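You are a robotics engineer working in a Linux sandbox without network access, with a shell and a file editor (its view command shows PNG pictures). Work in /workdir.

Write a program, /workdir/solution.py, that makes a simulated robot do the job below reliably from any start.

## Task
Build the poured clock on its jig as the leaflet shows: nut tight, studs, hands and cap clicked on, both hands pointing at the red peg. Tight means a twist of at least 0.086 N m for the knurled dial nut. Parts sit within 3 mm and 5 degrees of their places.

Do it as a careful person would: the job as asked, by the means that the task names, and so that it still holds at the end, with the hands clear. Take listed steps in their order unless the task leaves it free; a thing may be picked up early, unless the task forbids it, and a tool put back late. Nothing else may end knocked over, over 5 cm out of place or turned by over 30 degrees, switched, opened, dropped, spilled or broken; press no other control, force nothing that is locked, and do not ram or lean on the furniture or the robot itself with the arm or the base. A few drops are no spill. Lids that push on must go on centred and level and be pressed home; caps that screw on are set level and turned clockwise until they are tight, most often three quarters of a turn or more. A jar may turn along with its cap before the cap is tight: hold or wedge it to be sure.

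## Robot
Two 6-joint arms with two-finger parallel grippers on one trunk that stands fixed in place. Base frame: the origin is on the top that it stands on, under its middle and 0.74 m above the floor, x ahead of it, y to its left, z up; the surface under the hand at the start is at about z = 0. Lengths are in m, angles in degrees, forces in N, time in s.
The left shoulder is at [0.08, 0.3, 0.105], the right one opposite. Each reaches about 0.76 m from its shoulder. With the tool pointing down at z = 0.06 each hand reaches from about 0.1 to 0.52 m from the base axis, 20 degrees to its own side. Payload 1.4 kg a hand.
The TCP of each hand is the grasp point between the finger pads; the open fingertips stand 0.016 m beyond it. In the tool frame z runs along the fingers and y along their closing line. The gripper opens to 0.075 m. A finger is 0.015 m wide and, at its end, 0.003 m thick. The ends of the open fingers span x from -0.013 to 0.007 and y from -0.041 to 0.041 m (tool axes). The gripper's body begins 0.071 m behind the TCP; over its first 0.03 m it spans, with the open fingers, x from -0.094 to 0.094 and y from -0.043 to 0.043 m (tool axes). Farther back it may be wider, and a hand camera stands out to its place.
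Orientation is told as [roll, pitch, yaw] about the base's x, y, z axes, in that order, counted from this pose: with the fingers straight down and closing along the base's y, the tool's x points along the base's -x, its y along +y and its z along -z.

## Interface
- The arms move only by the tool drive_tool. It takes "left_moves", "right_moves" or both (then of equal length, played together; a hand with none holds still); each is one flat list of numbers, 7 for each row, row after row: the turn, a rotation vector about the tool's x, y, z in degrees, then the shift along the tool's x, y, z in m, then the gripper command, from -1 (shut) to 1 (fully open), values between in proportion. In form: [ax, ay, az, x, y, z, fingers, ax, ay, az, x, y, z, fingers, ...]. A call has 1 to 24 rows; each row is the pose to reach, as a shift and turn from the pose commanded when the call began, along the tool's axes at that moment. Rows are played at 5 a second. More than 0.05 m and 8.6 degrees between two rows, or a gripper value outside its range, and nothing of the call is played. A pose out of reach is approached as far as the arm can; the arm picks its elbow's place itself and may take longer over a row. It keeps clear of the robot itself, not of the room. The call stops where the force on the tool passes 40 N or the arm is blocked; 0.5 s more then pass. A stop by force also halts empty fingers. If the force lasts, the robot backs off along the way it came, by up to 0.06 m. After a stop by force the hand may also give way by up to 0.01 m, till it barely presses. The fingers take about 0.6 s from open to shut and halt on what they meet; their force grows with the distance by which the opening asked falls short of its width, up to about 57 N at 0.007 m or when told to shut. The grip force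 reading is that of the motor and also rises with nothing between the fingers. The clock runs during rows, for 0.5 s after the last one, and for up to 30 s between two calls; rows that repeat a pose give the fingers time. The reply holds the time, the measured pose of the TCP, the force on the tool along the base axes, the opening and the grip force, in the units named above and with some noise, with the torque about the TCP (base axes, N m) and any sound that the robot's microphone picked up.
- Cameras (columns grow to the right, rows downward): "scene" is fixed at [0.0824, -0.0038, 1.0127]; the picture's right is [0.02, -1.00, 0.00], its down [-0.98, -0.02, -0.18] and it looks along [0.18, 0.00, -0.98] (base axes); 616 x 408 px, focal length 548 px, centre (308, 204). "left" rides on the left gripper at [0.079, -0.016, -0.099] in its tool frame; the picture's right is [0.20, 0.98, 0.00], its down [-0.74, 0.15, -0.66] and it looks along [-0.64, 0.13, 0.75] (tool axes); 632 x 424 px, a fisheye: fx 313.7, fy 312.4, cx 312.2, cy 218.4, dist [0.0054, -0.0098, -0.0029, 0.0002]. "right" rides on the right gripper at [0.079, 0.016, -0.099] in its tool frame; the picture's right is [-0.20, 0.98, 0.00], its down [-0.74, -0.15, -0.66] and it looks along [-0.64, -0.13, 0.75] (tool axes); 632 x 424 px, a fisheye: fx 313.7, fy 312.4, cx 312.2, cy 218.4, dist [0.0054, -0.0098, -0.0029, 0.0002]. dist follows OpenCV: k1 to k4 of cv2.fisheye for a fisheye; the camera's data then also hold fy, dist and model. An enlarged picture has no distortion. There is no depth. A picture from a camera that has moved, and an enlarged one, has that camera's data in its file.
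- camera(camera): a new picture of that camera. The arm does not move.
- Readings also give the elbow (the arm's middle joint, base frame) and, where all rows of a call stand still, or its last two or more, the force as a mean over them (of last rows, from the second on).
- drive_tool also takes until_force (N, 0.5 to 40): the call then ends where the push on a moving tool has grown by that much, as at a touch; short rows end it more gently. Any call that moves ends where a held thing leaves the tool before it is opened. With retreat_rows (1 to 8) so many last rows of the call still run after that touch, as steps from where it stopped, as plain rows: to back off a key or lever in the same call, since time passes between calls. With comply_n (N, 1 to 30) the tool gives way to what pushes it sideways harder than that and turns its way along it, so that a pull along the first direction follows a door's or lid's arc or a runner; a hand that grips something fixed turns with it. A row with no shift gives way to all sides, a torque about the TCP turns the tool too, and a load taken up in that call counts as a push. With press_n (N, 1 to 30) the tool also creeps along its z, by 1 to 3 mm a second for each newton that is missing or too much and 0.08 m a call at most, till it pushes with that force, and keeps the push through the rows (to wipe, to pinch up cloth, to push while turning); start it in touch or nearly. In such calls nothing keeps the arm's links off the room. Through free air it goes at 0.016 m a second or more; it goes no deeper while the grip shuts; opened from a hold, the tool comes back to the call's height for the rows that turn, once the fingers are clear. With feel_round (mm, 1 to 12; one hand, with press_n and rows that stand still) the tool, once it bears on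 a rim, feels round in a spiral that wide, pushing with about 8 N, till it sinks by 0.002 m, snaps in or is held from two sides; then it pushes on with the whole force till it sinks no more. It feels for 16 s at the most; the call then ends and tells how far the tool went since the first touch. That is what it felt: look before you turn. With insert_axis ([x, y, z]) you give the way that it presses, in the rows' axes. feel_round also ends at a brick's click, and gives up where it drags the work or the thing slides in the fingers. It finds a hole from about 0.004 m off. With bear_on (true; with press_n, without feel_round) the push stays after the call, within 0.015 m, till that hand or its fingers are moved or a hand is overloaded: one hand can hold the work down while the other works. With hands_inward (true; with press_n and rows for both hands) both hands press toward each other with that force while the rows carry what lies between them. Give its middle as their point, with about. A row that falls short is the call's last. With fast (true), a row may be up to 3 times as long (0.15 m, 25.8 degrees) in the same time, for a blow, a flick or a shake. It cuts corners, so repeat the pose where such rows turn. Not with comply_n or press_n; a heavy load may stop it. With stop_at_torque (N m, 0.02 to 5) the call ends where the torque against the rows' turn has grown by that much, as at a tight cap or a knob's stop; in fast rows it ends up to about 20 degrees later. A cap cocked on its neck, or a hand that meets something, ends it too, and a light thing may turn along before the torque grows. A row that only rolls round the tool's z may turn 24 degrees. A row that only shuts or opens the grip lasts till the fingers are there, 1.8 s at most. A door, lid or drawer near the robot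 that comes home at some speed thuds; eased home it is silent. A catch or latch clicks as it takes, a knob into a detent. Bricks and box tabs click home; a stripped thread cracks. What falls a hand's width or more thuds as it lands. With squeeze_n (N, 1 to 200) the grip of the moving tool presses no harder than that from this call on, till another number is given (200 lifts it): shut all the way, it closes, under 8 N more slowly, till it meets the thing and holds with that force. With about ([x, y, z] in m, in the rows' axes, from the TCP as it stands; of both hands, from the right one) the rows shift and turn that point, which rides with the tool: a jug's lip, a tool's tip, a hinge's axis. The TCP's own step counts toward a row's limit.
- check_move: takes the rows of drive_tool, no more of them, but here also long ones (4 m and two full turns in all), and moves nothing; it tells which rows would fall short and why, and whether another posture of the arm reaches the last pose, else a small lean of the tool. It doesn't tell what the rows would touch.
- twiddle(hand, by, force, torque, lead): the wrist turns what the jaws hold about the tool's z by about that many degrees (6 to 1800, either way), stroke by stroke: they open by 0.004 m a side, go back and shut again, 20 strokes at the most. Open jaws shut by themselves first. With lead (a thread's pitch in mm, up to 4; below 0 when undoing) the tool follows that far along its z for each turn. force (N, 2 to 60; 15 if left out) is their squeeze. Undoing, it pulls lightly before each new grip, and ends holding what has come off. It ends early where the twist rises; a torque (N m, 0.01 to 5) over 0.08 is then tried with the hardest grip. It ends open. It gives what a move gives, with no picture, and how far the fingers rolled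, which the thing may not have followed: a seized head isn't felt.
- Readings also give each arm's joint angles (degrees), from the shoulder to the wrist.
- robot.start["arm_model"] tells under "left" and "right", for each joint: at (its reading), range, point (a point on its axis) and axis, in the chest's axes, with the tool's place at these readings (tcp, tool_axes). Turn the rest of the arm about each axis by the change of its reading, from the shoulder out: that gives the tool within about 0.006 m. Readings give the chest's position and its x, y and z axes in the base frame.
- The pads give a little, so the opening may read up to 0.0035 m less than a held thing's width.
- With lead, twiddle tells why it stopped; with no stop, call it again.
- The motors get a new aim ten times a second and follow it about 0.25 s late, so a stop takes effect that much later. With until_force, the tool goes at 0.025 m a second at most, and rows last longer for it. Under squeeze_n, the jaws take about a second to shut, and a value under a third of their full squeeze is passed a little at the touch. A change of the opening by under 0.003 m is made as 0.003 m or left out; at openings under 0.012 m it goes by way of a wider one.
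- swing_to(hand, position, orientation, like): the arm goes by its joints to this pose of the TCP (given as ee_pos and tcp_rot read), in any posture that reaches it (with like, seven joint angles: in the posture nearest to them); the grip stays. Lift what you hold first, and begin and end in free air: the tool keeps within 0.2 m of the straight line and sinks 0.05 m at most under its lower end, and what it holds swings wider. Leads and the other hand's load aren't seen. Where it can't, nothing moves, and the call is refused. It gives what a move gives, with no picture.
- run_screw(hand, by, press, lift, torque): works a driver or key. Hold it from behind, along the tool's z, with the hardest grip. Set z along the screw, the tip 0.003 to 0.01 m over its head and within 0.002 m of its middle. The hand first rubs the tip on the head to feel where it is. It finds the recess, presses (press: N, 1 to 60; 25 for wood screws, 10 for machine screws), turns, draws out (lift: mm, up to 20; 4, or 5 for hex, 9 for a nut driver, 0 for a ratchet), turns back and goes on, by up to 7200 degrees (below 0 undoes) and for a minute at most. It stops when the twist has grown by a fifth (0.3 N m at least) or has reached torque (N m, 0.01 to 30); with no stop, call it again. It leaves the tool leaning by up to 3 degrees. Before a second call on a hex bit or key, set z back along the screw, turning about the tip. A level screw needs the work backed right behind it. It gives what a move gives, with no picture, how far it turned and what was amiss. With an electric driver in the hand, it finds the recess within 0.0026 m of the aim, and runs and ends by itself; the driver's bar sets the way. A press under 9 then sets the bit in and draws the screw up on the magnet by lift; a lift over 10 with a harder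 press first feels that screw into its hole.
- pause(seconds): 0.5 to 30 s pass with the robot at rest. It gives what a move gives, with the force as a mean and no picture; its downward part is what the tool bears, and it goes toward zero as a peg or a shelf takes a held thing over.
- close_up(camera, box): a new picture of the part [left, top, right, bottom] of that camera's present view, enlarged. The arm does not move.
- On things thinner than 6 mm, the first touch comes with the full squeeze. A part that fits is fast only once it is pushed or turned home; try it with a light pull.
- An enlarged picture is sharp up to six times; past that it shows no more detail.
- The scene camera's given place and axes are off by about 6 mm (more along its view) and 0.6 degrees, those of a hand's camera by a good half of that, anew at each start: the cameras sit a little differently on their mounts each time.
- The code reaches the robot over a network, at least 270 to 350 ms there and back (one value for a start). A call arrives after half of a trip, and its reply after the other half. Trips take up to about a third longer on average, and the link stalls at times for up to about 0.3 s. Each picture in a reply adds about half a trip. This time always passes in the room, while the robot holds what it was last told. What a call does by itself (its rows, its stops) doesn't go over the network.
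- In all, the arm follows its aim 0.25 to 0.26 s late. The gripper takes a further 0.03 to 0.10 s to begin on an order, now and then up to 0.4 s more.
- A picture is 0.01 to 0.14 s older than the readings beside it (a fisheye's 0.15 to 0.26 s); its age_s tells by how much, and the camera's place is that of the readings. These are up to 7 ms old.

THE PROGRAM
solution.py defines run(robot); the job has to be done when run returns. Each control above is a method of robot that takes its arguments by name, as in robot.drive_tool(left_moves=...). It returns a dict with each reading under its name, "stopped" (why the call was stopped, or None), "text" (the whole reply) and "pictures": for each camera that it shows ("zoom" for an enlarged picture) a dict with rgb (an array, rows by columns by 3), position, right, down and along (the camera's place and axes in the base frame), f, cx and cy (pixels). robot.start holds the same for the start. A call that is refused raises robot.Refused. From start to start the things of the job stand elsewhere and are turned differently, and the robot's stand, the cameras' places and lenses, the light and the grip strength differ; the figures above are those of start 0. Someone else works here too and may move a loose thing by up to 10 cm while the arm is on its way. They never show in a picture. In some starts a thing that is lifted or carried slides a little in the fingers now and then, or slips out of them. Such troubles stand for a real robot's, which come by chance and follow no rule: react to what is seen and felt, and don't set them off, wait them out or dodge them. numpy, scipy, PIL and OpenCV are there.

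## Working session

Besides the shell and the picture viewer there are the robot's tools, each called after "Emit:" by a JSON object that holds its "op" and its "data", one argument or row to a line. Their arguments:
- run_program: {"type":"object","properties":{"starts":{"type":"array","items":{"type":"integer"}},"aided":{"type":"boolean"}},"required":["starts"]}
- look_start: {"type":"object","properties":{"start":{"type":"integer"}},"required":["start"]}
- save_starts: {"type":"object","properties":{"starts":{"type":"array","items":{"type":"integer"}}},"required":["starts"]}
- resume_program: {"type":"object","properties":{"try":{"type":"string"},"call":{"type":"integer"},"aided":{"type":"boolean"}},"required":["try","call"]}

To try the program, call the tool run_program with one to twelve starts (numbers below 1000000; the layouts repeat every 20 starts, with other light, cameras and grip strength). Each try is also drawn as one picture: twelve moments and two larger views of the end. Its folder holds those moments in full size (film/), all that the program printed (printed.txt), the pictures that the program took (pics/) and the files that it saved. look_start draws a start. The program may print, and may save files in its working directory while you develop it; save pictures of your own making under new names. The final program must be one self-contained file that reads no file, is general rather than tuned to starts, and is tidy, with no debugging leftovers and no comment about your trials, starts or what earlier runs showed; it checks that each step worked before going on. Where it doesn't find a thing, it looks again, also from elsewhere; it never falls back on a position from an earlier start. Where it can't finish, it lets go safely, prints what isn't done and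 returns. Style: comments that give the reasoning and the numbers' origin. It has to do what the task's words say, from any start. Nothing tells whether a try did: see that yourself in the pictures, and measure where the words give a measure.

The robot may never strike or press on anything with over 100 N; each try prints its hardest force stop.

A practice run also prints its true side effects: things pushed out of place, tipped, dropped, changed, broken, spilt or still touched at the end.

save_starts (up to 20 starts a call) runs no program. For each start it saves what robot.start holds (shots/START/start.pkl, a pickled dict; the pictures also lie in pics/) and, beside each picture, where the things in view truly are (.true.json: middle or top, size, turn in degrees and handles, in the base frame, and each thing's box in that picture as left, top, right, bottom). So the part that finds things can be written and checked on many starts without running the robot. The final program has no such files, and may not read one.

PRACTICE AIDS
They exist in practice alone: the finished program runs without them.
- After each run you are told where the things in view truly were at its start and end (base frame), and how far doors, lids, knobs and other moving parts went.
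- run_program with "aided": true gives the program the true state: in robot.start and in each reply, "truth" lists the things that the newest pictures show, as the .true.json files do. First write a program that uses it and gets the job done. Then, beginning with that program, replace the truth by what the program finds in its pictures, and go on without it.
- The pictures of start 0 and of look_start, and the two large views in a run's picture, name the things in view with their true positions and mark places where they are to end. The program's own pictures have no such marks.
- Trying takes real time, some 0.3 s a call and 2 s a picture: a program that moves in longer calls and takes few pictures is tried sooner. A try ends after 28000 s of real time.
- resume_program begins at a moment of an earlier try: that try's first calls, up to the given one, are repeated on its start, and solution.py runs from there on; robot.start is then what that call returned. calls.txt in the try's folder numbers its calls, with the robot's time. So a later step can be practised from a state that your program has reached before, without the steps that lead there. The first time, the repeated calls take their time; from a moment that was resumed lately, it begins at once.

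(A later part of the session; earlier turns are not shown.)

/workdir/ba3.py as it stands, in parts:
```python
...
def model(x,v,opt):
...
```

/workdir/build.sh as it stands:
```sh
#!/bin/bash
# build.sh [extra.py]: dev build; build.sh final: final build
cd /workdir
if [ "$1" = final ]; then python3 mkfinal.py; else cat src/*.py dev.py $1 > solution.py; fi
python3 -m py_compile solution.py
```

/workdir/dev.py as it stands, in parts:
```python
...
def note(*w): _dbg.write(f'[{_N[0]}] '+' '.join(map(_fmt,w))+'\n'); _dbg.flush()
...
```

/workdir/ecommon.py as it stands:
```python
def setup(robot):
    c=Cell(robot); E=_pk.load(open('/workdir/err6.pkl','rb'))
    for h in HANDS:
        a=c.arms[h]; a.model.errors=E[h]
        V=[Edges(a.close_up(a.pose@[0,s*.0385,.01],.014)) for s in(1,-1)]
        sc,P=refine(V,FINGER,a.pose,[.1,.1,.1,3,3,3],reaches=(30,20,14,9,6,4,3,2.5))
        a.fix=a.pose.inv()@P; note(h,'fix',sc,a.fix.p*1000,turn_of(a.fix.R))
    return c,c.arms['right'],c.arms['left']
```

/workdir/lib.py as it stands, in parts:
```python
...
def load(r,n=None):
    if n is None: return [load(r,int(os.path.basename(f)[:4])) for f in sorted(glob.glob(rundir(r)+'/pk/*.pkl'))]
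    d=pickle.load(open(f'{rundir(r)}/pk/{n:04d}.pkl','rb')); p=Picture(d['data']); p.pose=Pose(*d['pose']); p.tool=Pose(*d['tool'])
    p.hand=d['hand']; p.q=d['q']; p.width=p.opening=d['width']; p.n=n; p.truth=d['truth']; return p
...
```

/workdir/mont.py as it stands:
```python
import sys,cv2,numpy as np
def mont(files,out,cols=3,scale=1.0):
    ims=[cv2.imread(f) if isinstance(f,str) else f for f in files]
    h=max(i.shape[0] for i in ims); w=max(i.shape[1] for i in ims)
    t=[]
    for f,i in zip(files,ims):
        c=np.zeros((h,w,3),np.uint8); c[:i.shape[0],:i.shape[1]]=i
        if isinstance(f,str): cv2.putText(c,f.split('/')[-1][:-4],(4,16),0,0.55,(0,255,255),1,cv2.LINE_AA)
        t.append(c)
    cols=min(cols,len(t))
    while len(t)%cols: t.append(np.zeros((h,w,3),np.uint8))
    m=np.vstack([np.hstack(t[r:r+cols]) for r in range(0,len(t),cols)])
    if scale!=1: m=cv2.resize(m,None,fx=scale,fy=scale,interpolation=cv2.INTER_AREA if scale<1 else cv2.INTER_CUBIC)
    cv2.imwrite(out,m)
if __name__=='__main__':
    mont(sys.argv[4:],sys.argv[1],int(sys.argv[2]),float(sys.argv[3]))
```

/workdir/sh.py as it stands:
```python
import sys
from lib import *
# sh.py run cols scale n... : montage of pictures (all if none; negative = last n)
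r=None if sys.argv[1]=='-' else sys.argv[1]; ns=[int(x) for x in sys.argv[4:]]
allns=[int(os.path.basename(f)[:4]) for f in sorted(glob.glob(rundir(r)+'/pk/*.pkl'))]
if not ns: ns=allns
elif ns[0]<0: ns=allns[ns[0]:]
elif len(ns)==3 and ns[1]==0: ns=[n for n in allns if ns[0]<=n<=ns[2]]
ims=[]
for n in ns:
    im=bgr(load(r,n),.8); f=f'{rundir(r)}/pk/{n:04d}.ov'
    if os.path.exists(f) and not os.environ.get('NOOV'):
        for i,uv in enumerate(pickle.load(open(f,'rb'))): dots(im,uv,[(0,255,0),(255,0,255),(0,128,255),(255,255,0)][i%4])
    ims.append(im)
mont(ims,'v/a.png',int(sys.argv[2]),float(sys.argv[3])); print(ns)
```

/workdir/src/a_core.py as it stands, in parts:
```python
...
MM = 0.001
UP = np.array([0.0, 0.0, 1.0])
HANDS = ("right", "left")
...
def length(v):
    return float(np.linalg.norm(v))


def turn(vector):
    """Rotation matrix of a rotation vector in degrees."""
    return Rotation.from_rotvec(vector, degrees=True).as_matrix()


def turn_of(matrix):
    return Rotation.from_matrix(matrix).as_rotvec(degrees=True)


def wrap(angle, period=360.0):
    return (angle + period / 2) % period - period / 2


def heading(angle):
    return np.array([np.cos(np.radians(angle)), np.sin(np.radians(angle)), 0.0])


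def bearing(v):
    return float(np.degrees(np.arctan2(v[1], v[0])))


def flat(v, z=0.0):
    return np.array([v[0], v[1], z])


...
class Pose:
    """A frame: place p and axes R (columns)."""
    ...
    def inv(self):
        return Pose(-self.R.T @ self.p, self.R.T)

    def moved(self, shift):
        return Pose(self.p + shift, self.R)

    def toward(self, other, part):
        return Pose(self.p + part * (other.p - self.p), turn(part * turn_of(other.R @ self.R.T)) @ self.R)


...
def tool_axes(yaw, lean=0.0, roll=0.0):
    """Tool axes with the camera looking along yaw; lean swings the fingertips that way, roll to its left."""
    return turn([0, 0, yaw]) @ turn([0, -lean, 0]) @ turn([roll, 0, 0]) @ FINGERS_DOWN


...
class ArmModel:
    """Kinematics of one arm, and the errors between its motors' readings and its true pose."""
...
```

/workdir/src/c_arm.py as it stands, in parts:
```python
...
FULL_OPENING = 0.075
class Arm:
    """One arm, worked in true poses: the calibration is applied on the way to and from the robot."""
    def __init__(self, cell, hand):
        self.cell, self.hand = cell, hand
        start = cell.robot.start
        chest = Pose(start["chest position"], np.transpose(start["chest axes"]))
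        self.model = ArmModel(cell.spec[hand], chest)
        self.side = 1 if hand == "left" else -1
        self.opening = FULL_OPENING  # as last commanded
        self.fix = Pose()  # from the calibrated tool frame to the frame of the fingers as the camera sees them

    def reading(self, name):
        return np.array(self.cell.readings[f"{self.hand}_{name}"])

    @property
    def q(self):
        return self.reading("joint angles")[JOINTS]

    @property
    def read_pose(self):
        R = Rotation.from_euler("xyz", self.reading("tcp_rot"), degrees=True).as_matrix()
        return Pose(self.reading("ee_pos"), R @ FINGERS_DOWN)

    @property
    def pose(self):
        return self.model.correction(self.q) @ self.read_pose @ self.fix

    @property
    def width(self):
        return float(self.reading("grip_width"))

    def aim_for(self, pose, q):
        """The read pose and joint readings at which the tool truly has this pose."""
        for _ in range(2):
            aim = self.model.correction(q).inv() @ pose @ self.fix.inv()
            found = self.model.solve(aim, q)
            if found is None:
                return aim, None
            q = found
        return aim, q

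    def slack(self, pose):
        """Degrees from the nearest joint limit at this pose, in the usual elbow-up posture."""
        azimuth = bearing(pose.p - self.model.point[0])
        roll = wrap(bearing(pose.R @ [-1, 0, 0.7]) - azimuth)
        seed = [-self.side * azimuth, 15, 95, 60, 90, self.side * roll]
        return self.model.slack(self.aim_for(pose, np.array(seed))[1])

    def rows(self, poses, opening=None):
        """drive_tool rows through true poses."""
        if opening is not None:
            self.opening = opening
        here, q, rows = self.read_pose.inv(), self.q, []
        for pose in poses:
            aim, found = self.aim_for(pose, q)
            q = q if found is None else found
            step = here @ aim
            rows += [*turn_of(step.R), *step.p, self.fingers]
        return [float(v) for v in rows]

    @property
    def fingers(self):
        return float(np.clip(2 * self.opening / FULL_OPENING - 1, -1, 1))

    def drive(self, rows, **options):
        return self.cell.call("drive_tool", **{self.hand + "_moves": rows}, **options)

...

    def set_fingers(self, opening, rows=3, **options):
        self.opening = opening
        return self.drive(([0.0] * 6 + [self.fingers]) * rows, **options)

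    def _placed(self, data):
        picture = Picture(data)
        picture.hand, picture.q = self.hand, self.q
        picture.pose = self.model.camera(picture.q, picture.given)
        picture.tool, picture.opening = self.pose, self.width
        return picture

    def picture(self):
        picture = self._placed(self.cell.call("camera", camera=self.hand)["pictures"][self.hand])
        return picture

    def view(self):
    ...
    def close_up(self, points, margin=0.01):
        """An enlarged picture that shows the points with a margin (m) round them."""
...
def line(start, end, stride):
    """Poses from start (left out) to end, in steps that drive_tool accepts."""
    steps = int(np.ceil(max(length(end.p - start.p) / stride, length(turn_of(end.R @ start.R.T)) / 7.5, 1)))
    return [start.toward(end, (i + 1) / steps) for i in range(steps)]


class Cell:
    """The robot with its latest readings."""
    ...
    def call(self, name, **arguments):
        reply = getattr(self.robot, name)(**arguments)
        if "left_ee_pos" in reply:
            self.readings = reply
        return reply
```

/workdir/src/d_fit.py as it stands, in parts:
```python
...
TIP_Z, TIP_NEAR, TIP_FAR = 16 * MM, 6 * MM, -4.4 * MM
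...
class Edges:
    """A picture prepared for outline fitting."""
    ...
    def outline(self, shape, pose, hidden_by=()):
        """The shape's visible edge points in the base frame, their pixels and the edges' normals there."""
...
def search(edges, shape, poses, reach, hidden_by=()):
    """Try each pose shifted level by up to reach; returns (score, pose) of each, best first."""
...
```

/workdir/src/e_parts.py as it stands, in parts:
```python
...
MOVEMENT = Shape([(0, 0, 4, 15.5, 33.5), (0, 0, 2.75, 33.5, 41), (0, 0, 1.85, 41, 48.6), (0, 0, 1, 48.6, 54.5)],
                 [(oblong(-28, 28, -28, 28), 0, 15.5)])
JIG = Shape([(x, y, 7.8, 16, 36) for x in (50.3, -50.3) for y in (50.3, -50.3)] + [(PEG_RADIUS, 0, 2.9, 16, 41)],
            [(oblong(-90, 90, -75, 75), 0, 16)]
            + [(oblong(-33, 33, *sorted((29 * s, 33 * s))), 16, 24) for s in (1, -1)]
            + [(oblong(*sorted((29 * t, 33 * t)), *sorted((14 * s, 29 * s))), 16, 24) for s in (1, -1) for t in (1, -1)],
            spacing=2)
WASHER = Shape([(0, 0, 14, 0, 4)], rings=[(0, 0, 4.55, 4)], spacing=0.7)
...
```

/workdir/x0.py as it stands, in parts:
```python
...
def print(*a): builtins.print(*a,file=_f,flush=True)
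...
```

View /workdir/v/a.png

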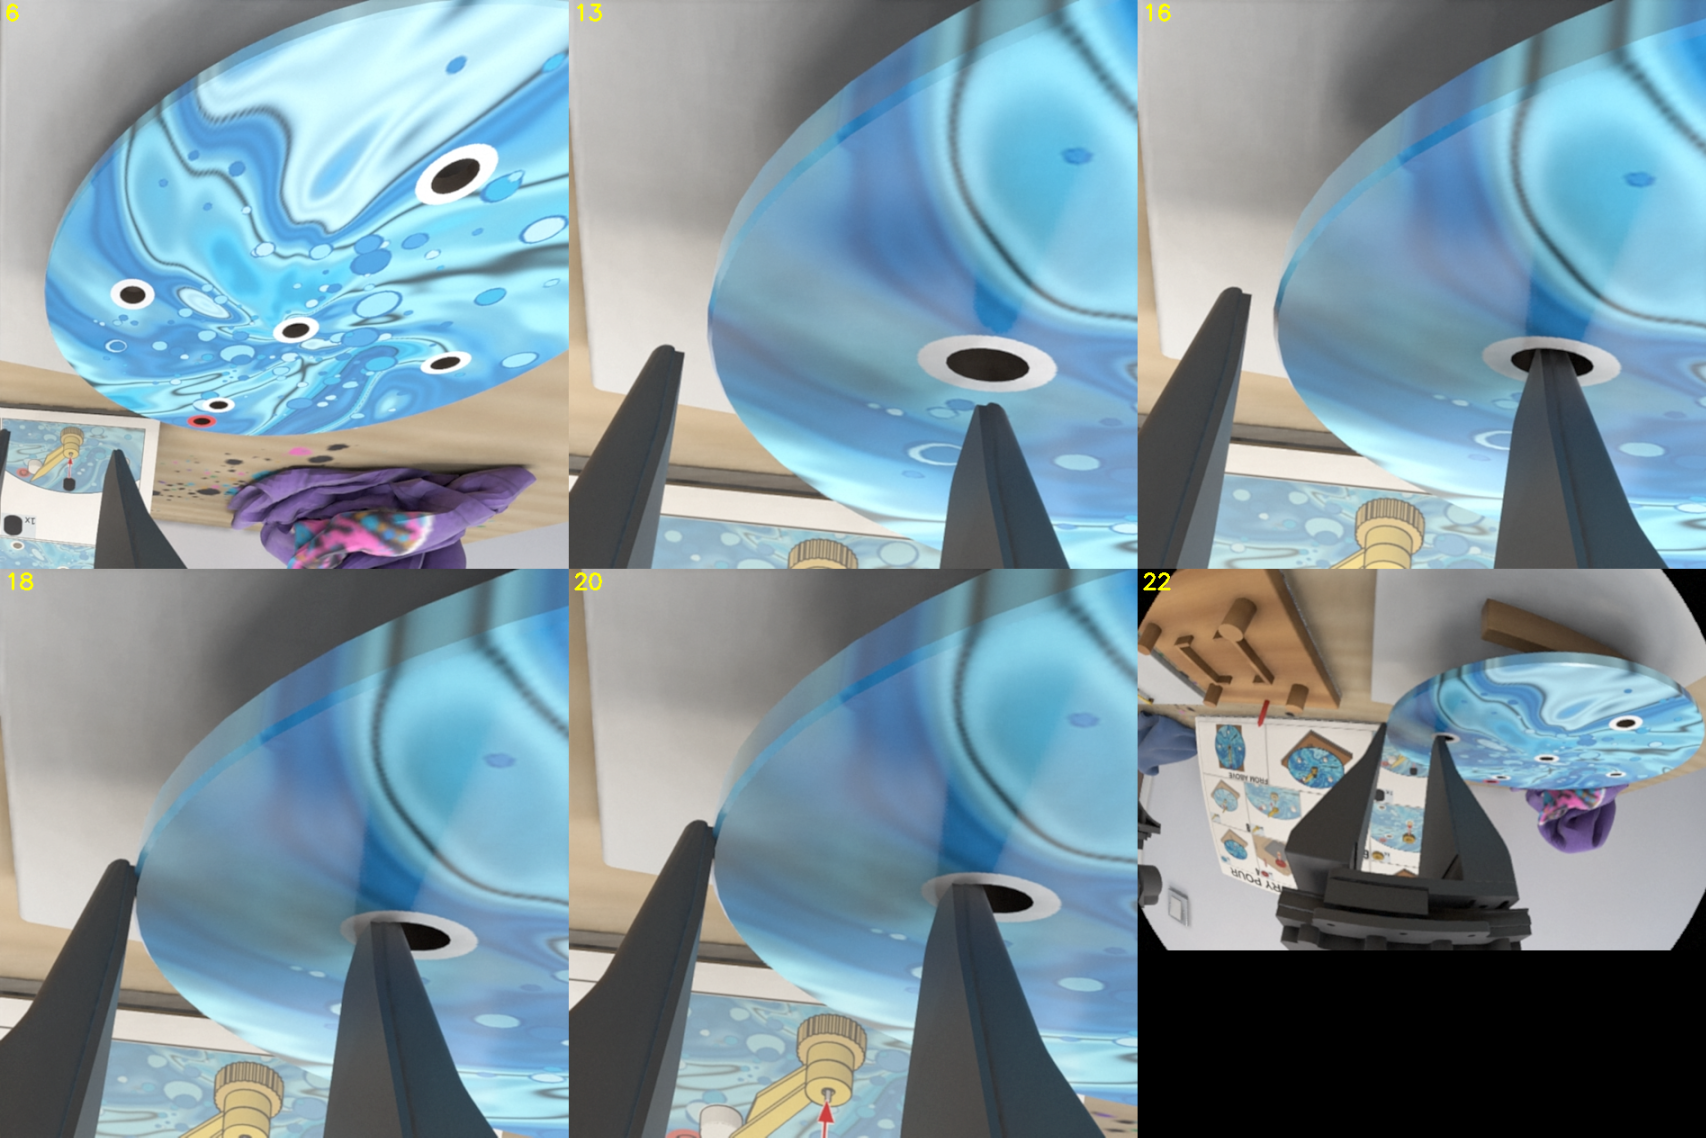

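```bash
cd /workdir && cat > t4.py <<'EOF'
from lib import *
for r,s in enumerate((6,8)):
    D=pickle.load(open(f'runs/009_start{s}/D.pkl','rb'))
    tag=np.array([d[0] for d in D]); qc,q,qr,pc,pr=[np.array([d[i] for d in D]) for i in range(1,6)]
    if s==6:
      for i in list(range(1,10))+list(range(15,55)): print(tag[i],(pc[i]-pc[i-1])*1000,(pr[i]-pc[i])*1000,(qr-qc)[i],D[i][6])
    for b in (0,55):
        for t in 'rud':
            m=np.where(tag==t)[0]; m=m[(m>b)&(m<b+55)]; print(s,b,t,'mean',((pr-pc)[m]*1000).mean(0),'sd',((pr-pc)[m]*1000).std(0),(qr-qc)[m].std(0))
EOF
python3 t4.py
```

```text
r [ 0.5  -0.53  2.56] [-0.3   0.13 -0.26] [-0.1  -0.27  0.33 -0.3  -0.26 -0.2 ] [-1.2  0.7 -1.2]
r [-0.08 -1.61 -1.12] [-0.62  0.34 -0.15] [-0.1  -0.16  0.21 -0.1  -0.3   0.  ] [ 3.7  1.7 -0.1]
r [ 4.8   5.93 -4.26] [-1.62 -0.69  0.11] [-0.21 -0.41  0.44 -0.08 -0.3  -0.41] [-3.  -2.1 -0.5]
r [-10.28  -6.28   2.98] [ 0.56  1.59 -0.67] [ 0.12 -0.13  0.24 -0.46 -0.24  0.32] [2.6 1.4 1. ]
r [-4.24  1.62 -5.15] [-0.3   0.28 -0.22] [-0.1   0.    0.06 -0.02 -0.31 -0.2 ] [3.9 0.3 0.9]
r [ 6.37 -1.3   3.72] [-0.27  0.68 -0.53] [-0.03 -0.34  0.45 -0.45 -0.25  0.17] [-3.8 -0.4 -2.2]
r [4.58 6.35 0.75] [ 0.15  0.13 -0.09] [-0.09 -0.27  0.28 -0.35 -0.24 -0.29] [-3.9 -2.2 -0.8]
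r [ 3.82 -6.83  1.92] [0.43 0.66 0.09] [-0.05 -0.21  0.17 -0.3  -0.25  0.15] [-4.7 -0.4 -2.2]
r [-1.85  3.04 -4.38] [0.19 0.22 0.77] [-0.08 -0.2   0.01 -0.06 -0.26 -0.28] [ 1.4 -0.6  1.3]
u [-0.59  8.16 15.  ] [ 0.22 -0.03 -1.06] [-0.13 -0.16  0.39 -0.47 -0.26 -0.33] [-0.7 -1.1 -2.5]
d [  0.   0. -20.] [-0.68  0.47  0.74] [-0.   -0.37  0.22 -0.09 -0.26 -0.2 ] [ 0.9 -0.7  1.6]
u [-6.64  2.71 26.78] [ 0.26  0.07 -1.44] [-0.12 -0.06  0.38 -0.47 -0.28 -0.32] [ 0.2 -0.3 -2.7]
d [  0.   0. -20.] [-0.54 -0.13  1.36] [-0.13 -0.29 -0.01  0.15 -0.28 -0.33] [ 0.3 -0.7  2.4]
u [ 8.46 -0.57 13.59] [-0.21  0.74 -0.13] [-0.   -0.34  0.36 -0.37 -0.24  0.1 ] [-3.8 -0.5 -1.7]
d [  0.   0. -20.] [-1.21  0.54  1.17] [-0.02 -0.41  0.18  0.07 -0.28  0.08] [-1.  -0.7  0.3]
u [-12.04  -5.28  21.2 ] [ 0.03  1.92 -0.63] [ 0.18 -0.06  0.19 -0.28 -0.28  0.38] [-0.1  0.5 -2.3]
d [  0.   0. -20.] [-0.87  0.42  1.37] [-0.08 -0.35  0.05  0.15 -0.28  0.12] [ 0.7 -0.1  1.5]
u [-0.32  1.6  19.09] [ 0.35 -0.08 -1.12] [-0.19  0.04  0.21 -0.3  -0.3  -0.19] [ 0.  -1.  -2.5]
d [  0.   0. -20.] [-0.65  0.22  0.98] [-0.08 -0.29  0.08  0.07 -0.28 -0.18] [-1.3  0.3  1.3]
u [ 7.94 -6.32 15.63] [-0.78  1.24 -0.55] [ 0.09 -0.44  0.56 -0.47 -0.25  0.29] [-4.4 -0.4 -2.2]
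d [  0.   0. -20.] [0.02 0.24 1.25] [-0.13 -0.26 -0.03  0.05 -0.27  0.07] [0.2 0.8 1.6]
u [-4.53  0.06 29.6 ] [-0.45  0.68 -0.96] [-0.   -0.19  0.41 -0.36 -0.28 -0.1 ] [ 1.  -0.6 -2.7]
d [  0.   0. -20.] [0.05 0.58 0.74] [-0.04 -0.21  0.03 -0.06 -0.27 -0.04] [0.9 1.3 3. ]
u [-0.24  6.   12.01] [ 0.28 -0.12 -0.87] [-0.15 -0.15  0.33 -0.42 -0.26 -0.35] [-2.4 -0.8 -1.9]
d [  0.   0. -20.] [-0.42  0.08  1.53] [-0.09 -0.36  0.01  0.1  -0.26 -0.29] [ 0.3 -0.3  1.2]
b [ 1.98 -1.32  1.03] [-0.8  0.1  0.4] [-0.13 -0.32  0.24 -0.08 -0.28 -0.03] [-3.6  0.  -1. ]
y [0.  0.4 0. ] [-0.9  0.1  0.4] [-0.1  -0.43  0.35 -0.17 -0.26 -0.1 ] [ 0.4 -0.1 -0.5]
y [0.  0.4 0. ] [-0.9 -0.3  0.4] [-0.17 -0.44  0.36 -0.17 -0.26 -0.17] [ 0.9  0.3 -0.1]
y [0.  0.4 0. ] [-0.8  0.   0.4] [-0.11 -0.41  0.33 -0.17 -0.26 -0.21] [ 0.8 -0.6  0.3]
y [0.  0.4 0. ] [-0.4 -0.4  0.4] [-0.19 -0.34  0.25 -0.16 -0.26 -0.29] [-3.2 -0.1 -0.1]
y [0.  0.4 0. ] [-0.6  0.2  0.5] [-0.06 -0.36  0.25 -0.14 -0.26 -0.26] [-2.5 -1.  -1.4]
y [0.  0.4 0. ] [-0.6 -0.2  0.5] [-0.14 -0.37  0.26 -0.14 -0.26 -0.33] [-2.6 -0.7 -0.6]
y [0.  0.4 0. ] [-0.7  0.3  0.6] [-0.04 -0.38  0.25 -0.12 -0.26 -0.24] [-2.2 -0.8 -0.7]
y [0.  0.4 0. ] [-0.7  0.   0.6] [-0.09 -0.39  0.26 -0.12 -0.26 -0.29] [-1.3 -1.1 -0.7]
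y [0.  0.4 0. ] [-0.6 -0.4  0.7] [-0.17 -0.39  0.24 -0.1  -0.26 -0.37] [-2.1 -1.1 -1.1]
y [0.  0.4 0. ] [-0.3  0.1 -0.4] [-0.1  -0.18  0.27 -0.25 -0.28 -0.3 ] [-3.3 -0.7 -0.5]
x [0.4 0.  0. ] [-0.6  0.1 -0.4] [-0.09 -0.24  0.35 -0.25 -0.28 -0.29] [-3.8 -0.6 -0.5]
x [0.4 0.  0. ] [-1.   0.1 -0.4] [-0.07 -0.33  0.44 -0.26 -0.28 -0.27] [-2.6 -1.9 -0.8]
x [0.4 0.  0. ] [-1.3  0.  -0.3] [-0.08 -0.4   0.5  -0.25 -0.28 -0.28] [-2.6 -2.3 -1.6]
x [0.4 0.  0. ] [-0.6 -0.2 -0.2] [-0.16 -0.26  0.32 -0.21 -0.28 -0.26] [-3.5 -0.9 -0.4]
x [0.4 0.  0. ] [-1.  -0.2 -0.2] [-0.14 -0.35  0.42 -0.22 -0.28 -0.24] [-3.3  0.  -1.1]
x [0.4 0.  0. ] [-1.  -0.1 -0.1] [-0.12 -0.44  0.48 -0.29 -0.26 -0.21] [-3.1 -0.6 -1.4]
x [0.4 0.  0. ] [-0.8 -0.2 -0.1] [-0.14 -0.4   0.44 -0.29 -0.26 -0.24] [-3.1 -1.7 -0.8]
x [0.4 0.  0. ] [-0.6 -0.1  0.1] [-0.13 -0.36  0.35 -0.24 -0.26 -0.23] [-3.5 -0.3 -0.4]
x [0.4 0.  0. ] [-0.6  0.1  0. ] [-0.09 -0.35  0.36 -0.26 -0.26 -0.19] [-3.6 -0.5 -1.4]
x [0.4 0.  0. ] [-1.   0.1  0.1] [-0.08 -0.44  0.44 -0.25 -0.26 -0.18] [-2.9 -0.7 -0.6]
h [0. 0. 0.] [-0.9  0.1  0.1] [-0.08 -0.42  0.41 -0.25 -0.26 -0.18] [-2.6 -1.6 -1. ]
h [0. 0. 0.] [-0.8  0.2  0.1] [-0.06 -0.48  0.47 -0.34 -0.24 -0.15] [-1.8 -0.1 -1.2]
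h [0. 0. 0.] [-0.7  0.2  0.2] [-0.06 -0.46  0.43 -0.31 -0.24 -0.16] [-2.  -0.4 -1. ]
6 0 r mean [ 0.09  0.41 -0.2 ] sd [0.72 0.5  0.4 ] [0.07 0.13 0.15 0.17 0.02 0.21]
6 0 u mean [-0.04  0.55 -0.84] sd [0.38 0.69 0.38] [0.12 0.15 0.11 0.07 0.02 0.27]
6 0 d mean [-0.54  0.3   1.14] sd [0.4  0.23 0.28] [0.04 0.06 0.08 0.08 0.01 0.17]
6 55 r mean [-0.4   0.19 -0.17] sd [0.63 0.6  1.03] [0.08 0.21 0.24 0.19 0.03 0.25]
6 55 u mean [-0.82 -1.4  -3.89] sd [0.55 1.25 3.2 ] [0.1  0.51 1.43 0.94 0.03 0.26]
6 55 d mean [-0.88 -1.52 -3.74] sd [0.35 0.97 2.68] [0.08 0.31 1.09 0.81 0.01 0.24]
8 0 r mean [-0.33  0.85 -0.16] sd [0.83 0.68 0.49] [0.1  0.15 0.2  0.18 0.04 0.23]
8 0 u mean [-0.49  1.26 -0.96] sd [0.88 0.82 0.99] [0.13 0.21 0.21 0.15 0.03 0.27]
8 0 d mean [-0.3   0.95  0.91] sd [0.31 0.4  0.28] [0.09 0.06 0.11 0.07 0.   0.14]
8 55 r mean [-0.97  0.38  0.08] sd [0.6  0.66 1.13] [0.06 0.25 0.37 0.28 0.04 0.2 ]
8 55 u mean [-1.36 -0.85 -3.37] sd [0.76 1.34 2.75] [0.16 0.53 1.44 0.97 0.04 0.3 ]
8 55 d mean [-1.24 -1.09 -3.49] sd [0.44 1.29 2.17] [0.14 0.48 1.24 0.89 0.03 0.23]
```

```bash
cd /workdir && cat >> lib.py <<'EOF'
class FakeRobot:
    def __init__(s,n=6): s.start=pickle.load(open(f'/workdir/shots/{n}/start.pkl','rb'))
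EOF
cat > t5.py <<'EOF'
from lib import *
c=Cell(FakeRobot()); a=c.arms['right']
print(a.model.low,a.model.high)
for p in [(.312,0),(.312,.05),(.262,.1),(.34,.05),(.262,.16),(.37,.07),(.39,-.36),(.12,-.05),(.15,-.32),(.2,-.39),(.24,-.05)]:
  az=bearing(np.r_[p,0]-a.model.point[0])
  for z in (.03,.06,.095):
    print(p,z,f'az{az:.0f}',' | '.join(' '.join(f'{max(a.slack(Pose([*p,z],tool_axes(az+d,l))),-99):3.0f}' for d in (-105,-70,-35,0,35,70,105)) for l in (0,10,20)))
EOF
python3 t5.py
```

```text
[-148.  -88.    2.  -88.    2. -118.] [173. 118. 175.  88. 178. 118.]
(0.312, 0) 0.03 az50  19  25  22  21  22  25  19 |  15  30  34  36  34  30  15 |  10  34  46  51  46  34  10
(0.312, 0) 0.06 az50  19  19  16  14  16  19  19 |  15  23  28  30  28  23  15 |  10  27  40  44  40  27  10
(0.312, 0) 0.095 az50  14  11   8   6   8  11  14 |  10  16  20  22  20  16  10 |   4  20  32  37  32  20   4
(0.312, 0.05) 0.03 az54  19  19  14  13  14  19  19 |  15  24  29  31  29  24  15 |  10  29  42  47  42  29  10
(0.312, 0.05) 0.06 az54  17  12   7   5   7  12  17 |  12  18  22  24  22  18  12 |   6  23  36  41  36  23   6
(0.312, 0.05) 0.095 az54   9   4  -2  -6  -2   4   9 |   4  10  14  16  14  10   4 |  -3  15  28  33  28  15  -3
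(0.262, 0.1) 0.03 az63  19  15  10   7  10  15  19 |  15  21  26  28  26  21  15 |   9  27  40  45  40  27   9
(0.262, 0.1) 0.06 az63  14   8   2  -2   2   8  14 |   9  15  19  21  19  15   9 |   2  20  34  39  34  20   2
(0.262, 0.1) 0.095 az63   6  -1 -99 -99 -99  -1   6 |   0   6  11  12  11   6   0 |  -7  12  26  31  26  12  -7
(0.34, 0.05) 0.03 az51  19  15  10   7  10  15  19 |  15  21  26  28  26  21  15 |   9  27  40  45  40  27   9
(0.34, 0.05) 0.06 az51  14   8   2  -2   2   8  14 |   9  15  19  21  19  15   9 |   2  20  34  39  34  20   2
(0.34, 0.05) 0.095 az51   6  -1 -99 -99 -99  -1   6 |   0   6  11  12  11   6   0 |  -7  12  26  31  26  12  -7
(0.262, 0.16) 0.03 az66   7 -99 -99 -99 -99 -99   7 |  -2   4   8   9   8   4  -2 | -99  14  30  36  30  14 -99
(0.262, 0.16) 0.06 az66  -3 -99 -99 -99 -99 -99  -3 | -99 -99 -99 -99 -99 -99 -99 | -99   5  23  29  23   5 -99
(0.262, 0.16) 0.095 az66 -99 -99 -99 -99 -99 -99 -99 | -99 -99 -99 -99 -99 -99 -99 | -99 -99  13  20  13 -99 -99
(0.37, 0.07) 0.03 az50  13   4 -99 -99 -99   4  13 |   7  13  17  19  17  13   7 |  -1  20  35  40  35  20  -1
(0.37, 0.07) 0.06 az50   6 -99 -99 -99 -99 -99   6 |  -1   5   9  11   9   5  -1 | -99  13  28  33  28  13 -99
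(0.37, 0.07) 0.095 az50  -5 -99 -99 -99 -99 -99  -5 | -99 -99 -99 -99 -99 -99 -99 | -99   2  19  25  19   2 -99
(0.39, -0.36) 0.03 az-10  20  31  29  28  29  31  20 |  15  35  39  41  39  35  15 |   9  38  50  54  50  38   9
(0.39, -0.36) 0.06 az-10  20  24  23  22  23  24  20 |  15  28  33  34  33  28  15 |   9  31  43  47  43  31   9
(0.39, -0.36) 0.095 az-10  18  17  15  14  15  17  18 |  14  20  25  27  25  20  14 |   9  24  35  39  35  24   9
(0.12, -0.05) 0.03 az76  23  35  34  34  34  35  23 |  16  38  42  44  42  38  16 |   9  40  43  41  43  40   9
(0.12, -0.05) 0.06 az76  23  28  27  27  27  28  23 |  16  30  35  37  35  30  16 |   9  32  43  47  43  32   9
(0.12, -0.05) 0.095 az76  19  19  19  19  19  19  19 |  16  22  27  29  27  22  16 |   9  24  34  38  34  24   9
(0.15, -0.32) 0.03 az-13  18  23  26  27  26  23  18 |  16  22  23  23  24  22  16 |   3  19  21  20  21  19   3
(0.15, -0.32) 0.06 az-13  11  16  18  19  18  16  11 |   9  15  19  21  19  15   9 |   3  12  19  22  19  12   3
(0.15, -0.32) 0.095 az-13   4   8  10  11  10   8   4 |   2   8  12  13  12   8   2 |  -3   5  12  16  12   5  -3
(0.2, -0.39) 0.03 az-33  28  33  34  34  34  33  28 |  18  33  33  33  33  33  18 |   7  31  28  26  28  31   7
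(0.2, -0.39) 0.06 az-33  22  25  26  26  26  25  22 |  18  26  31  32  31  26  18 |   7  26  34  33  34  26   7
(0.2, -0.39) 0.095 az-33  14  16  18  18  18  16  14 |  11  18  22  24  22  18  11 |   7  18  26  29  26  18   7
(0.24, -0.05) 0.03 az54  21  33  31  31  31  33  21 |  15  36  41  43  41  36  15 |   9  39  51  52  51  39   9
(0.24, -0.05) 0.06 az54  21  26  25  24  25  26  21 |  15  29  34  36  34  29  15 |   9  32  43  48  43  32   9
(0.24, -0.05) 0.095 az54  19  18  17  17  17  18  19 |  15  22  26  28  26  22  15 |   9  24  35  40  35  24   9
```

```bash
cd /workdir && python3 - <<'EOF'
s=open('src/c_arm.py').read()
s=s.replace('''        self.fix = Pose()  # from the calibrated tool frame to the frame of the fingers as the camera sees them
''','''        self.fix = Pose()  # from the calibrated tool frame to the frame of the fingers as the camera sees them
        self.aim = None  # the read pose last asked for; None where the robot has taken the measured one instead
        self.touching = False  # whether the last move was meant to end against something
''')
a=s.index('    def rows(self'); b=s.index('    def set_fingers')
s=s[:a]+'''    @property
    def fingers(self):
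        return float(np.clip(2 * self.opening / FULL_OPENING - 1, -1, 1))

    def drive(self, rows, **options):
        reply = self.cell.call("drive_tool", **{self.hand + "_moves": [float(v) for v in rows]}, **options)
        if reply["stopped"] or "press_n" in options:
            self.aim = None
        return reply

    def go(self, *targets, opening=None, stride=0.035, touch=False, **options):
        """Move in straight lines through the targets; the last call's reply is returned.

        Rows count from the commanded pose. In free air 60 % of the last miss is made up, as the rest is chance
        (the joints stick); against a thing the miss is the push, and making it up would add to that.
        """
        if opening is not None:
            self.opening = opening
        poses, last = [], self.pose
        for target in targets:
            poses += line(last, target, stride)
            last = target
        for first in range(0, len(poses), 24):
            base = self.read_pose if self.aim is None else self.aim.toward(self.read_pose, 0 if self.touching else 0.6)
            q, rows = self.q, []
            for pose in poses[first:first + 24]:
                self.aim, found = self.aim_for(pose, q)
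                q = q if found is None else found
                step = base.inv() @ self.aim
                rows += [*turn_of(step.R), *step.p, self.fingers]
            reply = self.drive(rows, **options)
            self.touching = touch
            if reply["stopped"] or not touch and length(self.aim.p - self.read_pose.p) > 3 * MM:
                self.aim = None
                break
        return reply

    def settle(self, target, within=0.5 * MM, tries=4):
        """Come to a pose closely. The joints stick by about a millimetre, so the rest is asked for again."""
        for _ in range(tries):
            if length(target.p - self.pose.p) < within and length(turn_of(target.R @ self.pose.R.T)) < 0.7:
                break
            self.go(target)

'''+s[b:]
s=s.replace('''        picture = self._placed(self.cell.call("camera", camera=self.hand)["pictures"][self.hand])
        return picture
''','''        return self._placed(self.cell.call("camera", camera=self.hand)["pictures"][self.hand])
''')
s=s.replace("/ 7.5, 1)))","/ 7.0, 1)))")
open('src/c_arm.py','w').write(s)
EOF
cat >> dev.py <<'EOF'
_refine0=refine
def refine(views,shape,pose,spread,hidden_by=(),**k):
    sc,P=_refine0(views,shape,pose,spread,hidden_by,**k)
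    for v in views:
        p=v.picture
        if hasattr(p,'n'):
            p.ov=getattr(p,'ov',[])+[v.outline(shape,P,hidden_by)[1]]; _pk.dump(p.ov[-4:],open(f'pk/{p.n:04d}.ov','wb'))
    nm=[a for a,b in globals().items() if b is shape and a.isupper()]
    note('  fit',nm[0] if nm else '?',[getattr(v.picture,'n','') for v in views],sc,P.p*1000,turn_of(P.R),'d',(P.p-pose.p)*1000)
    return sc,P
EOF
cat >> ecommon.py <<'EOF'
def grip_pose(part,yaw,lean,height,ahead=4*MM):
    R=tool_axes(yaw,lean); return Pose(part.p+UP*height-heading(yaw)*ahead-R@[TIP_NEAR,0,TIP_Z],R)
def travel(a,T,level=.098,**k):
    z=max(level,T.p[2]); h=a.pose
    a.go(Pose(flat(h.p,max(h.p[2],level)),h.R),Pose(flat(T.p,z),T.R),T,**k)
def corners(shape,pose): return pose@shape.fixed[::5,:3]
def fit(a,shape,pose,reach,spread,pts=None,hidden_by=(),e=None):
    e=e or Edges(a.close_up(corners(shape,pose) if pts is None else pts,reach+.002))
    pose=search(e,shape,[pose],reach,hidden_by)[0][1]
    return refine([e],shape,pose,spread,hidden_by)
def pick(a,shape,pose,yaw,lean,height,width,top,squeeze,ahead=4*MM,spread=(0,0,0,3,3,0),free=False):
    G=grip_pose(pose,yaw,lean,height,ahead)
    travel(a,G.moved(UP*(top+.008)),opening=min(width+.012,.075))
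    y0=bearing(pose.R[:,0]); sc,pose=fit(a,shape,pose,.006,spread); yaw+=wrap(bearing(pose.R[:,0])-y0)
    G=grip_pose(pose,yaw,lean,height,ahead)
    a.go(G.moved(UP*.004),stride=.008); a.go(G); note('miss',(a.pose.p-G.p)*1000)
    sc,pose=fit(a,shape,pose,.002,spread)
    a.set_fingers(0,7,squeeze_n=squeeze)
    sc,pose=fit(a,shape,pose,.002,spread); held=a.pose.inv()@pose; note('held',held.p*1000)
    a.go(a.pose.moved(UP*.012),stride=.004)
    sc,pose=refine([Edges(a.close_up(corners(shape,a.pose@held),.004))],shape,a.pose@held,[2,2,1,1,1,.3]); held=a.pose.inv()@pose; note('held',held.p*1000)
    return held
import copy
def save(c,name,**k):
    st=dict(k,arms={h:{x:v for x,v in a.__dict__.items() if x!='cell'} for h,a in c.arms.items()},spec=c.spec,lens=c.lens,mount=c.mount,n=_N[0])
    def enc(o):
        if isinstance(o,Pose): return ('Pose',o.p,o.R)
        if isinstance(o,ArmModel): return ('Model',enc(o.__dict__))
        if isinstance(o,dict): return {a:enc(b) for a,b in o.items()}
        return o
    _pk.dump(enc(st),open(f'/workdir/st_{name}.pkl','wb')); note('SAVED',name,_N[0])
def restore(robot,name):
    def dec(o):
        if isinstance(o,tuple) and isinstance(o[0],str) and o[0]=='Pose': return Pose(o[1],o[2])
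        if isinstance(o,tuple) and isinstance(o[0],str) and o[0]=='Model': m=ArmModel.__new__(ArmModel); m.__dict__=dec(o[1]); return m
        if isinstance(o,dict): return {a:dec(b) for a,b in o.items()}
        return o
    st=dec(_pk.load(open(f'/workdir/st_{name}.pkl','rb'))); c=Cell.__new__(Cell); c.robot=robot; c.readings=robot.start; c.spec,c.lens,c.mount=st['spec'],st['lens'],st['mount']; c.arms={}
    for h in HANDS: a=c.arms[h]=Arm.__new__(Arm); a.__dict__=st['arms'][h]; a.cell=c
    _N[0]=st['n']; return c,c.arms['right'],c.arms['left'],st
EOF
cat > e6.py <<'EOF'
exec(open('/workdir/ecommon.py').read())
def lower(a,T,steps,past=.002):
    for h in steps:
        a.go(T.moved(UP*h),stride=.003); note('at',h*1000,(a.pose.p-T.p)*1000,a.reading('wrist_force'))
    a.go(T.moved(-UP*past),stride=.002,touch=True); note('end',(a.pose.p-T.p)*1000,a.reading('wrist_force'))
def run(robot):
    c,R,L=setup(robot)
    jig=Pose([.313,-.0023,0])
    held=pick(R,MOVEMENT,Pose([.370,-.418,0],turn([0,0,-15])),75,15,.004,.056,.02,30,spread=(0,0,3,3,3,0))
    mov=Pose(jig@[0,0,.016],jig.R@turn([0,0,0]))
    travel(R,(mov@held.inv()).moved(UP*.014))
    sc,jig=fit(R,JIG,jig,.003,(0,0,1,2,2,0),pts=jig@np.array([[.05,.05,.02],[-.05,-.05,.02],[.05,-.05,.02],[-.05,.05,.02]]),hidden_by=[(MOVEMENT,R.pose@held)])
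    mov=Pose(jig@[0,0,.016],jig.R); T=mov@held.inv()
    lower(R,T,[.0105,.005]); R.close_up(mov.p,.05)
    R.go(R.pose); R.set_fingers(.066,4)
    R.go(R.pose.moved(UP*.04),stride=.01)
    sc,mov=fit(R,MOVEMENT,mov,.002,(0,0,1,2,2,1))
    held=pick(R,WASHER,Pose([.307,-.253,.016]),20,15,.0003,.028,.004,10)
    T=Pose(mov@[0,0,.0155],turn([0,0,30]))@held.inv()
    travel(R,T.moved(UP*.044))
    sc,mov=fit(R,MOVEMENT,mov,.002,(0,0,0,2,2,0),pts=mov@np.array([[0,0,.015],[0,0,.065]]),hidden_by=[(WASHER,R.pose@held)])
    T=Pose(mov@[0,0,.0155],turn([0,0,30]))@held.inv()
    lower(R,T,[.028,.02]); R.close_up(mov@[0,0,.02],.02)
    R.go(R.pose); R.set_fingers(.038,4)
    R.go(R.pose.moved(UP*.045),stride=.01); R.close_up(mov@[0,0,.02],.03)
    travel(R,Pose([.25,-.3,.11],tool_axes(0,15)))
    save(c,'washer',mov=mov,jig=jig)
EOF
./build.sh e6.py
```

```text
(no output)
```

Emit:
{"op": "run_program", "data": {
  "starts": [6]
}}

```text
start 6: the program ran to its end; ended at 67 s after 43 calls; force stops 0; side effects: none; picture: runs/010_start6/film.png
truly, at the start (base frame, m): clock jig middle [0.312, -0.003, 0.023], turned -90.0 degrees; clock movement middle [0.369, -0.418, 0.027], turned -15.0 degrees; rubber washer middle [0.307, -0.253, 0.018], turned -90.0 degrees; poured clock face middle [0.308, 0.227, 0.034], turned -99.0 degrees; knurled dial nut middle [0.252, -0.338, 0.013], turned -90.0 degrees; hour stud middle [0.247, -0.158, 0.02], turned -90.0 degrees; hour stud middle [0.247, -0.2, 0.02], turned -90.0 degrees; hour stud middle [0.247, -0.242, 0.02], turned -90.0 degrees; hour stud middle [0.247, -0.284, 0.02], turned -90.0 degrees; short hour hand middle [0.391, -0.253, 0.02], turned -90.0 degrees; long minute hand middle [0.377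, -0.308, 0.02], turned -90.0 degrees; centre cap middle [0.291, -0.302, 0.014], turned 52.0 degrees; clock parts board middle [0.327, -0.253, 0.011], turned -90.0 degrees; clock face board middle [0.308, 0.227, 0.016], turned -99.0 degrees; purple t-shirt middle [0.568, 0.397, 0.035], its own corners (two of the hem, then the upper outer ends) [[0.649, 0.392, 0.002], [0.573, 0.374, 0.001], [0.552, 0.495, 0.001], [0.629, 0.324, 0.003]], the middle of its top edge [0.476, 0.45, 0.002], 17% lying open; pair of blue shorts middle [0.583, -0.434, 0.034], its own corners (two of the hem, then the upper outer ends) [[0.629, -0.444, 0.001], [0.62, -0.315, 0.001], [0.516, -0.316, 0.006], [0.49, -0.464, 0.002]], the middle of its top edge [0.563, -0.358, 0.001], 18% lying open
truly, at the end (base frame, m): clock jig middle [0.312, -0.003, 0.023], turned -90.0 degrees; clock movement middle [0.313, -0.004, 0.045], turned 0.0 degrees; rubber washer middle [0.299, 0.038, 0.025], turned 14.0 degrees; poured clock face middle [0.308, 0.227, 0.034], turned -99.0 degrees; knurled dial nut middle [0.252, -0.338, 0.013], turned -90.0 degrees; hour stud middle [0.247, -0.158, 0.02], turned -90.0 degrees; hour stud middle [0.247, -0.2, 0.02], turned -90.0 degrees; hour stud middle [0.247, -0.242, 0.02], turned -90.0 degrees; hour stud middle [0.247, -0.284, 0.02], turned -90.0 degrees; short hour hand middle [0.391, -0.253, 0.02], turned -90.0 degrees; long minute hand middle [0.377, -0.308, 0.02], turned -90.0 degrees; centre cap middle [0.291, -0.302, 0.014], turned 52.0 degrees; clock parts board middle [0.327, -0.253, 0.011], turned -90.0 degrees; clock face board middle [0.308, 0.227, 0.016], turned -99.0 degrees; purple t-shirt middle [0.568, 0.397, 0.035], its own corners (two of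 the hem, then the upper outer ends) [[0.649, 0.392, 0.002], [0.573, 0.374, 0.001], [0.552, 0.495, 0.001], [0.629, 0.324, 0.003]], the middle of its top edge [0.476, 0.45, 0.002], 17% lying open; clock leaflet middle [0.566, 0.002, 0.133], turned -85.0 degrees
```

```bash
cd /workdir && cat runs/010*/dbg.txt; grep -v close_up runs/010*/calls.log | cut -c1-330 | grep -E "squeeze|stopped=[^N]|\['"; python3 sh.py - 5 0.6 5 0 999
```

```text
[2]   fit FINGER [1, 2] 0.90 [ 398.26 -297.31  132.33] [  0.13 177.11  -2.03] d [ 0.82  1.08 -0.2 ]
[2] right fix 0.90 [-0.81  1.09  0.22] [ 0.08 -0.01 -0.05]
[4]   fit FINGER [3, 4] 0.93 [398.64 298.41 134.03] [  -0.38 -179.38   -0.38] d [-0.5   0.57  1.34]
[4] left fix 0.93 [ 0.52  0.57 -1.33] [-0.07  0.    0.05]
[6]   fit MOVEMENT [6] 0.60 [ 370.38 -417.6     0.  ] [  0.     0.   -14.51] d [-0.1   0.19  0.  ]
[8] miss [-0.39  0.98 -2.17]
[9]   fit MOVEMENT [9] 0.54 [ 370.72 -417.03    0.  ] [  0.    0.  -14.4] d [0.13 0.17 0.  ]
[11]   fit MOVEMENT [11] 0.51 [ 372.1 -418.     0. ] [  0.     0.   -13.64] d [ 0.07 -0.24  0.  ]
[11] held [ 3.43 -1.34 18.81]
[13]   fit MOVEMENT [13] 0.51 [ 372.8  -417.44   10.66] [  0.42   0.31 -13.49] d [ 0.01  0.07 -0.24]
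[13] held [ 3.42 -1.33 19.07]
[15]   fit JIG [15] 0.69 [313.8  -1.3   0. ] [ 0.    0.   -0.01] d [ 0.44 -0.42  0.  ]
[16] at 10.50 [-0.6  -0.15 11.73] [0.4 0.3 1.6]
[17] at 5.00 [-0.92 -0.19  8.69] [-0.7 -1.7  9.7]
[18] end [-1.41 -0.68  3.7 ] [-4.6 -4.2 19.3]
[23]   fit MOVEMENT [23] 0.45 [313.71  -0.33  16.44] [ 0.    0.   -0.44] d [ 0.12 -0.56  0.44]
[25]   fit WASHER [25] 0.98 [ 308.32 -251.81   16.  ] [0. 0. 0.] d [0.15 0.11 0.  ]
[27] miss [-0.08 -0.49 -0.34]
[28]   fit WASHER [28] 0.97 [ 308.24 -252.52   16.  ] [0. 0. 0.] d [ 0.07 -0.    0.  ]
[30]   fit WASHER [30] 0.68 [ 308.54 -251.89   16.  ] [0. 0. 0.] d [-0.09  0.17  0.  ]
[30] held [ 1.44  0.14 15.62]
[32]   fit WASHER [32] 0.93 [ 308.7  -252.94   27.25] [-2.64 -1.3   0.  ] d [ 0.05 -0.96  0.34]
[32] held [ 1.62 -0.78 15.21]
[34]   fit MOVEMENT [34] 0.19 [315.71  -0.67  16.44] [ 0.    0.   -0.44] d [-0.01 -0.24  0.  ]
[35] at 28.00 [-1.03  1.96 29.92] [0.1 0.2 2.7]
[36] at 20.00 [-0.74  1.21 27.96] [-1.3 -0.7 17.9]
[37] end [5.49 9.52 5.57] [-0.6  0.  -0.1]
[43] SAVED washer 43
10 drive_tool {'squeeze_n': 30} r rows=7 last=[ 0.  0.  0.  0.  0.  0. -1.] -> p=[ 370.4  -419.19   19.06] z=[  3.69  14.39 -55.34] F=[ 0.  -0.4  0. ] T=[ 0.01 -0.01  0.  ] w=55.2 gf=31.3 t=13.4 wall=1.0 stopped=None 
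29 drive_tool {'squeeze_n': 10} r rows=7 last=[ 0.  0.  0.  0.  0.  0. -1.] -> p=[ 306.17 -252.91   31.47] z=[ 13.7    4.96 -55.42] F=[-0.4 -0.2  0.9] T=[-0.01  0.01  0.02] w=25.5 gf=13.7 t=42.5 wall=1.5 stopped=None 
35 drive_tool {} r rows=6 last=[-0.33  0.05 -0.28  2.26 -3.2  16.72 -1.  ] -> p=[313.26  -0.4   77.03] z=[  6.74  13.27 -55.33] F=[0.1 0.2 2.7] T=[-0.1  -0.09  0.01] w=3.4 gf=12.9 t=52.7 wall=2.4 stopped=stopped in row 6 (right hand): the held thing left the tool; the commanded pose is now the measured one ['stopped in row 6 (ri
37 drive_tool {} r rows=15 last=[ 0.54  0.85 -0.01  7.09 -3.99 28.71 -1.  ] -> p=[319.78   7.16  52.67] z=[  7.99  15.09 -54.7 ] F=[-0.6  0.  -0.1] T=[ 0.04 -0.01 -0.03] w=0.9 gf=0.1 t=57.5 wall=1.6 stopped=stopped in row 10 (right hand): the held thing left the tool; the commanded pose is now the measured one ['stopped in row 1
[6, 9, 11, 13, 15, 19, 23, 25, 28, 30, 32, 34, 38, 42]
```

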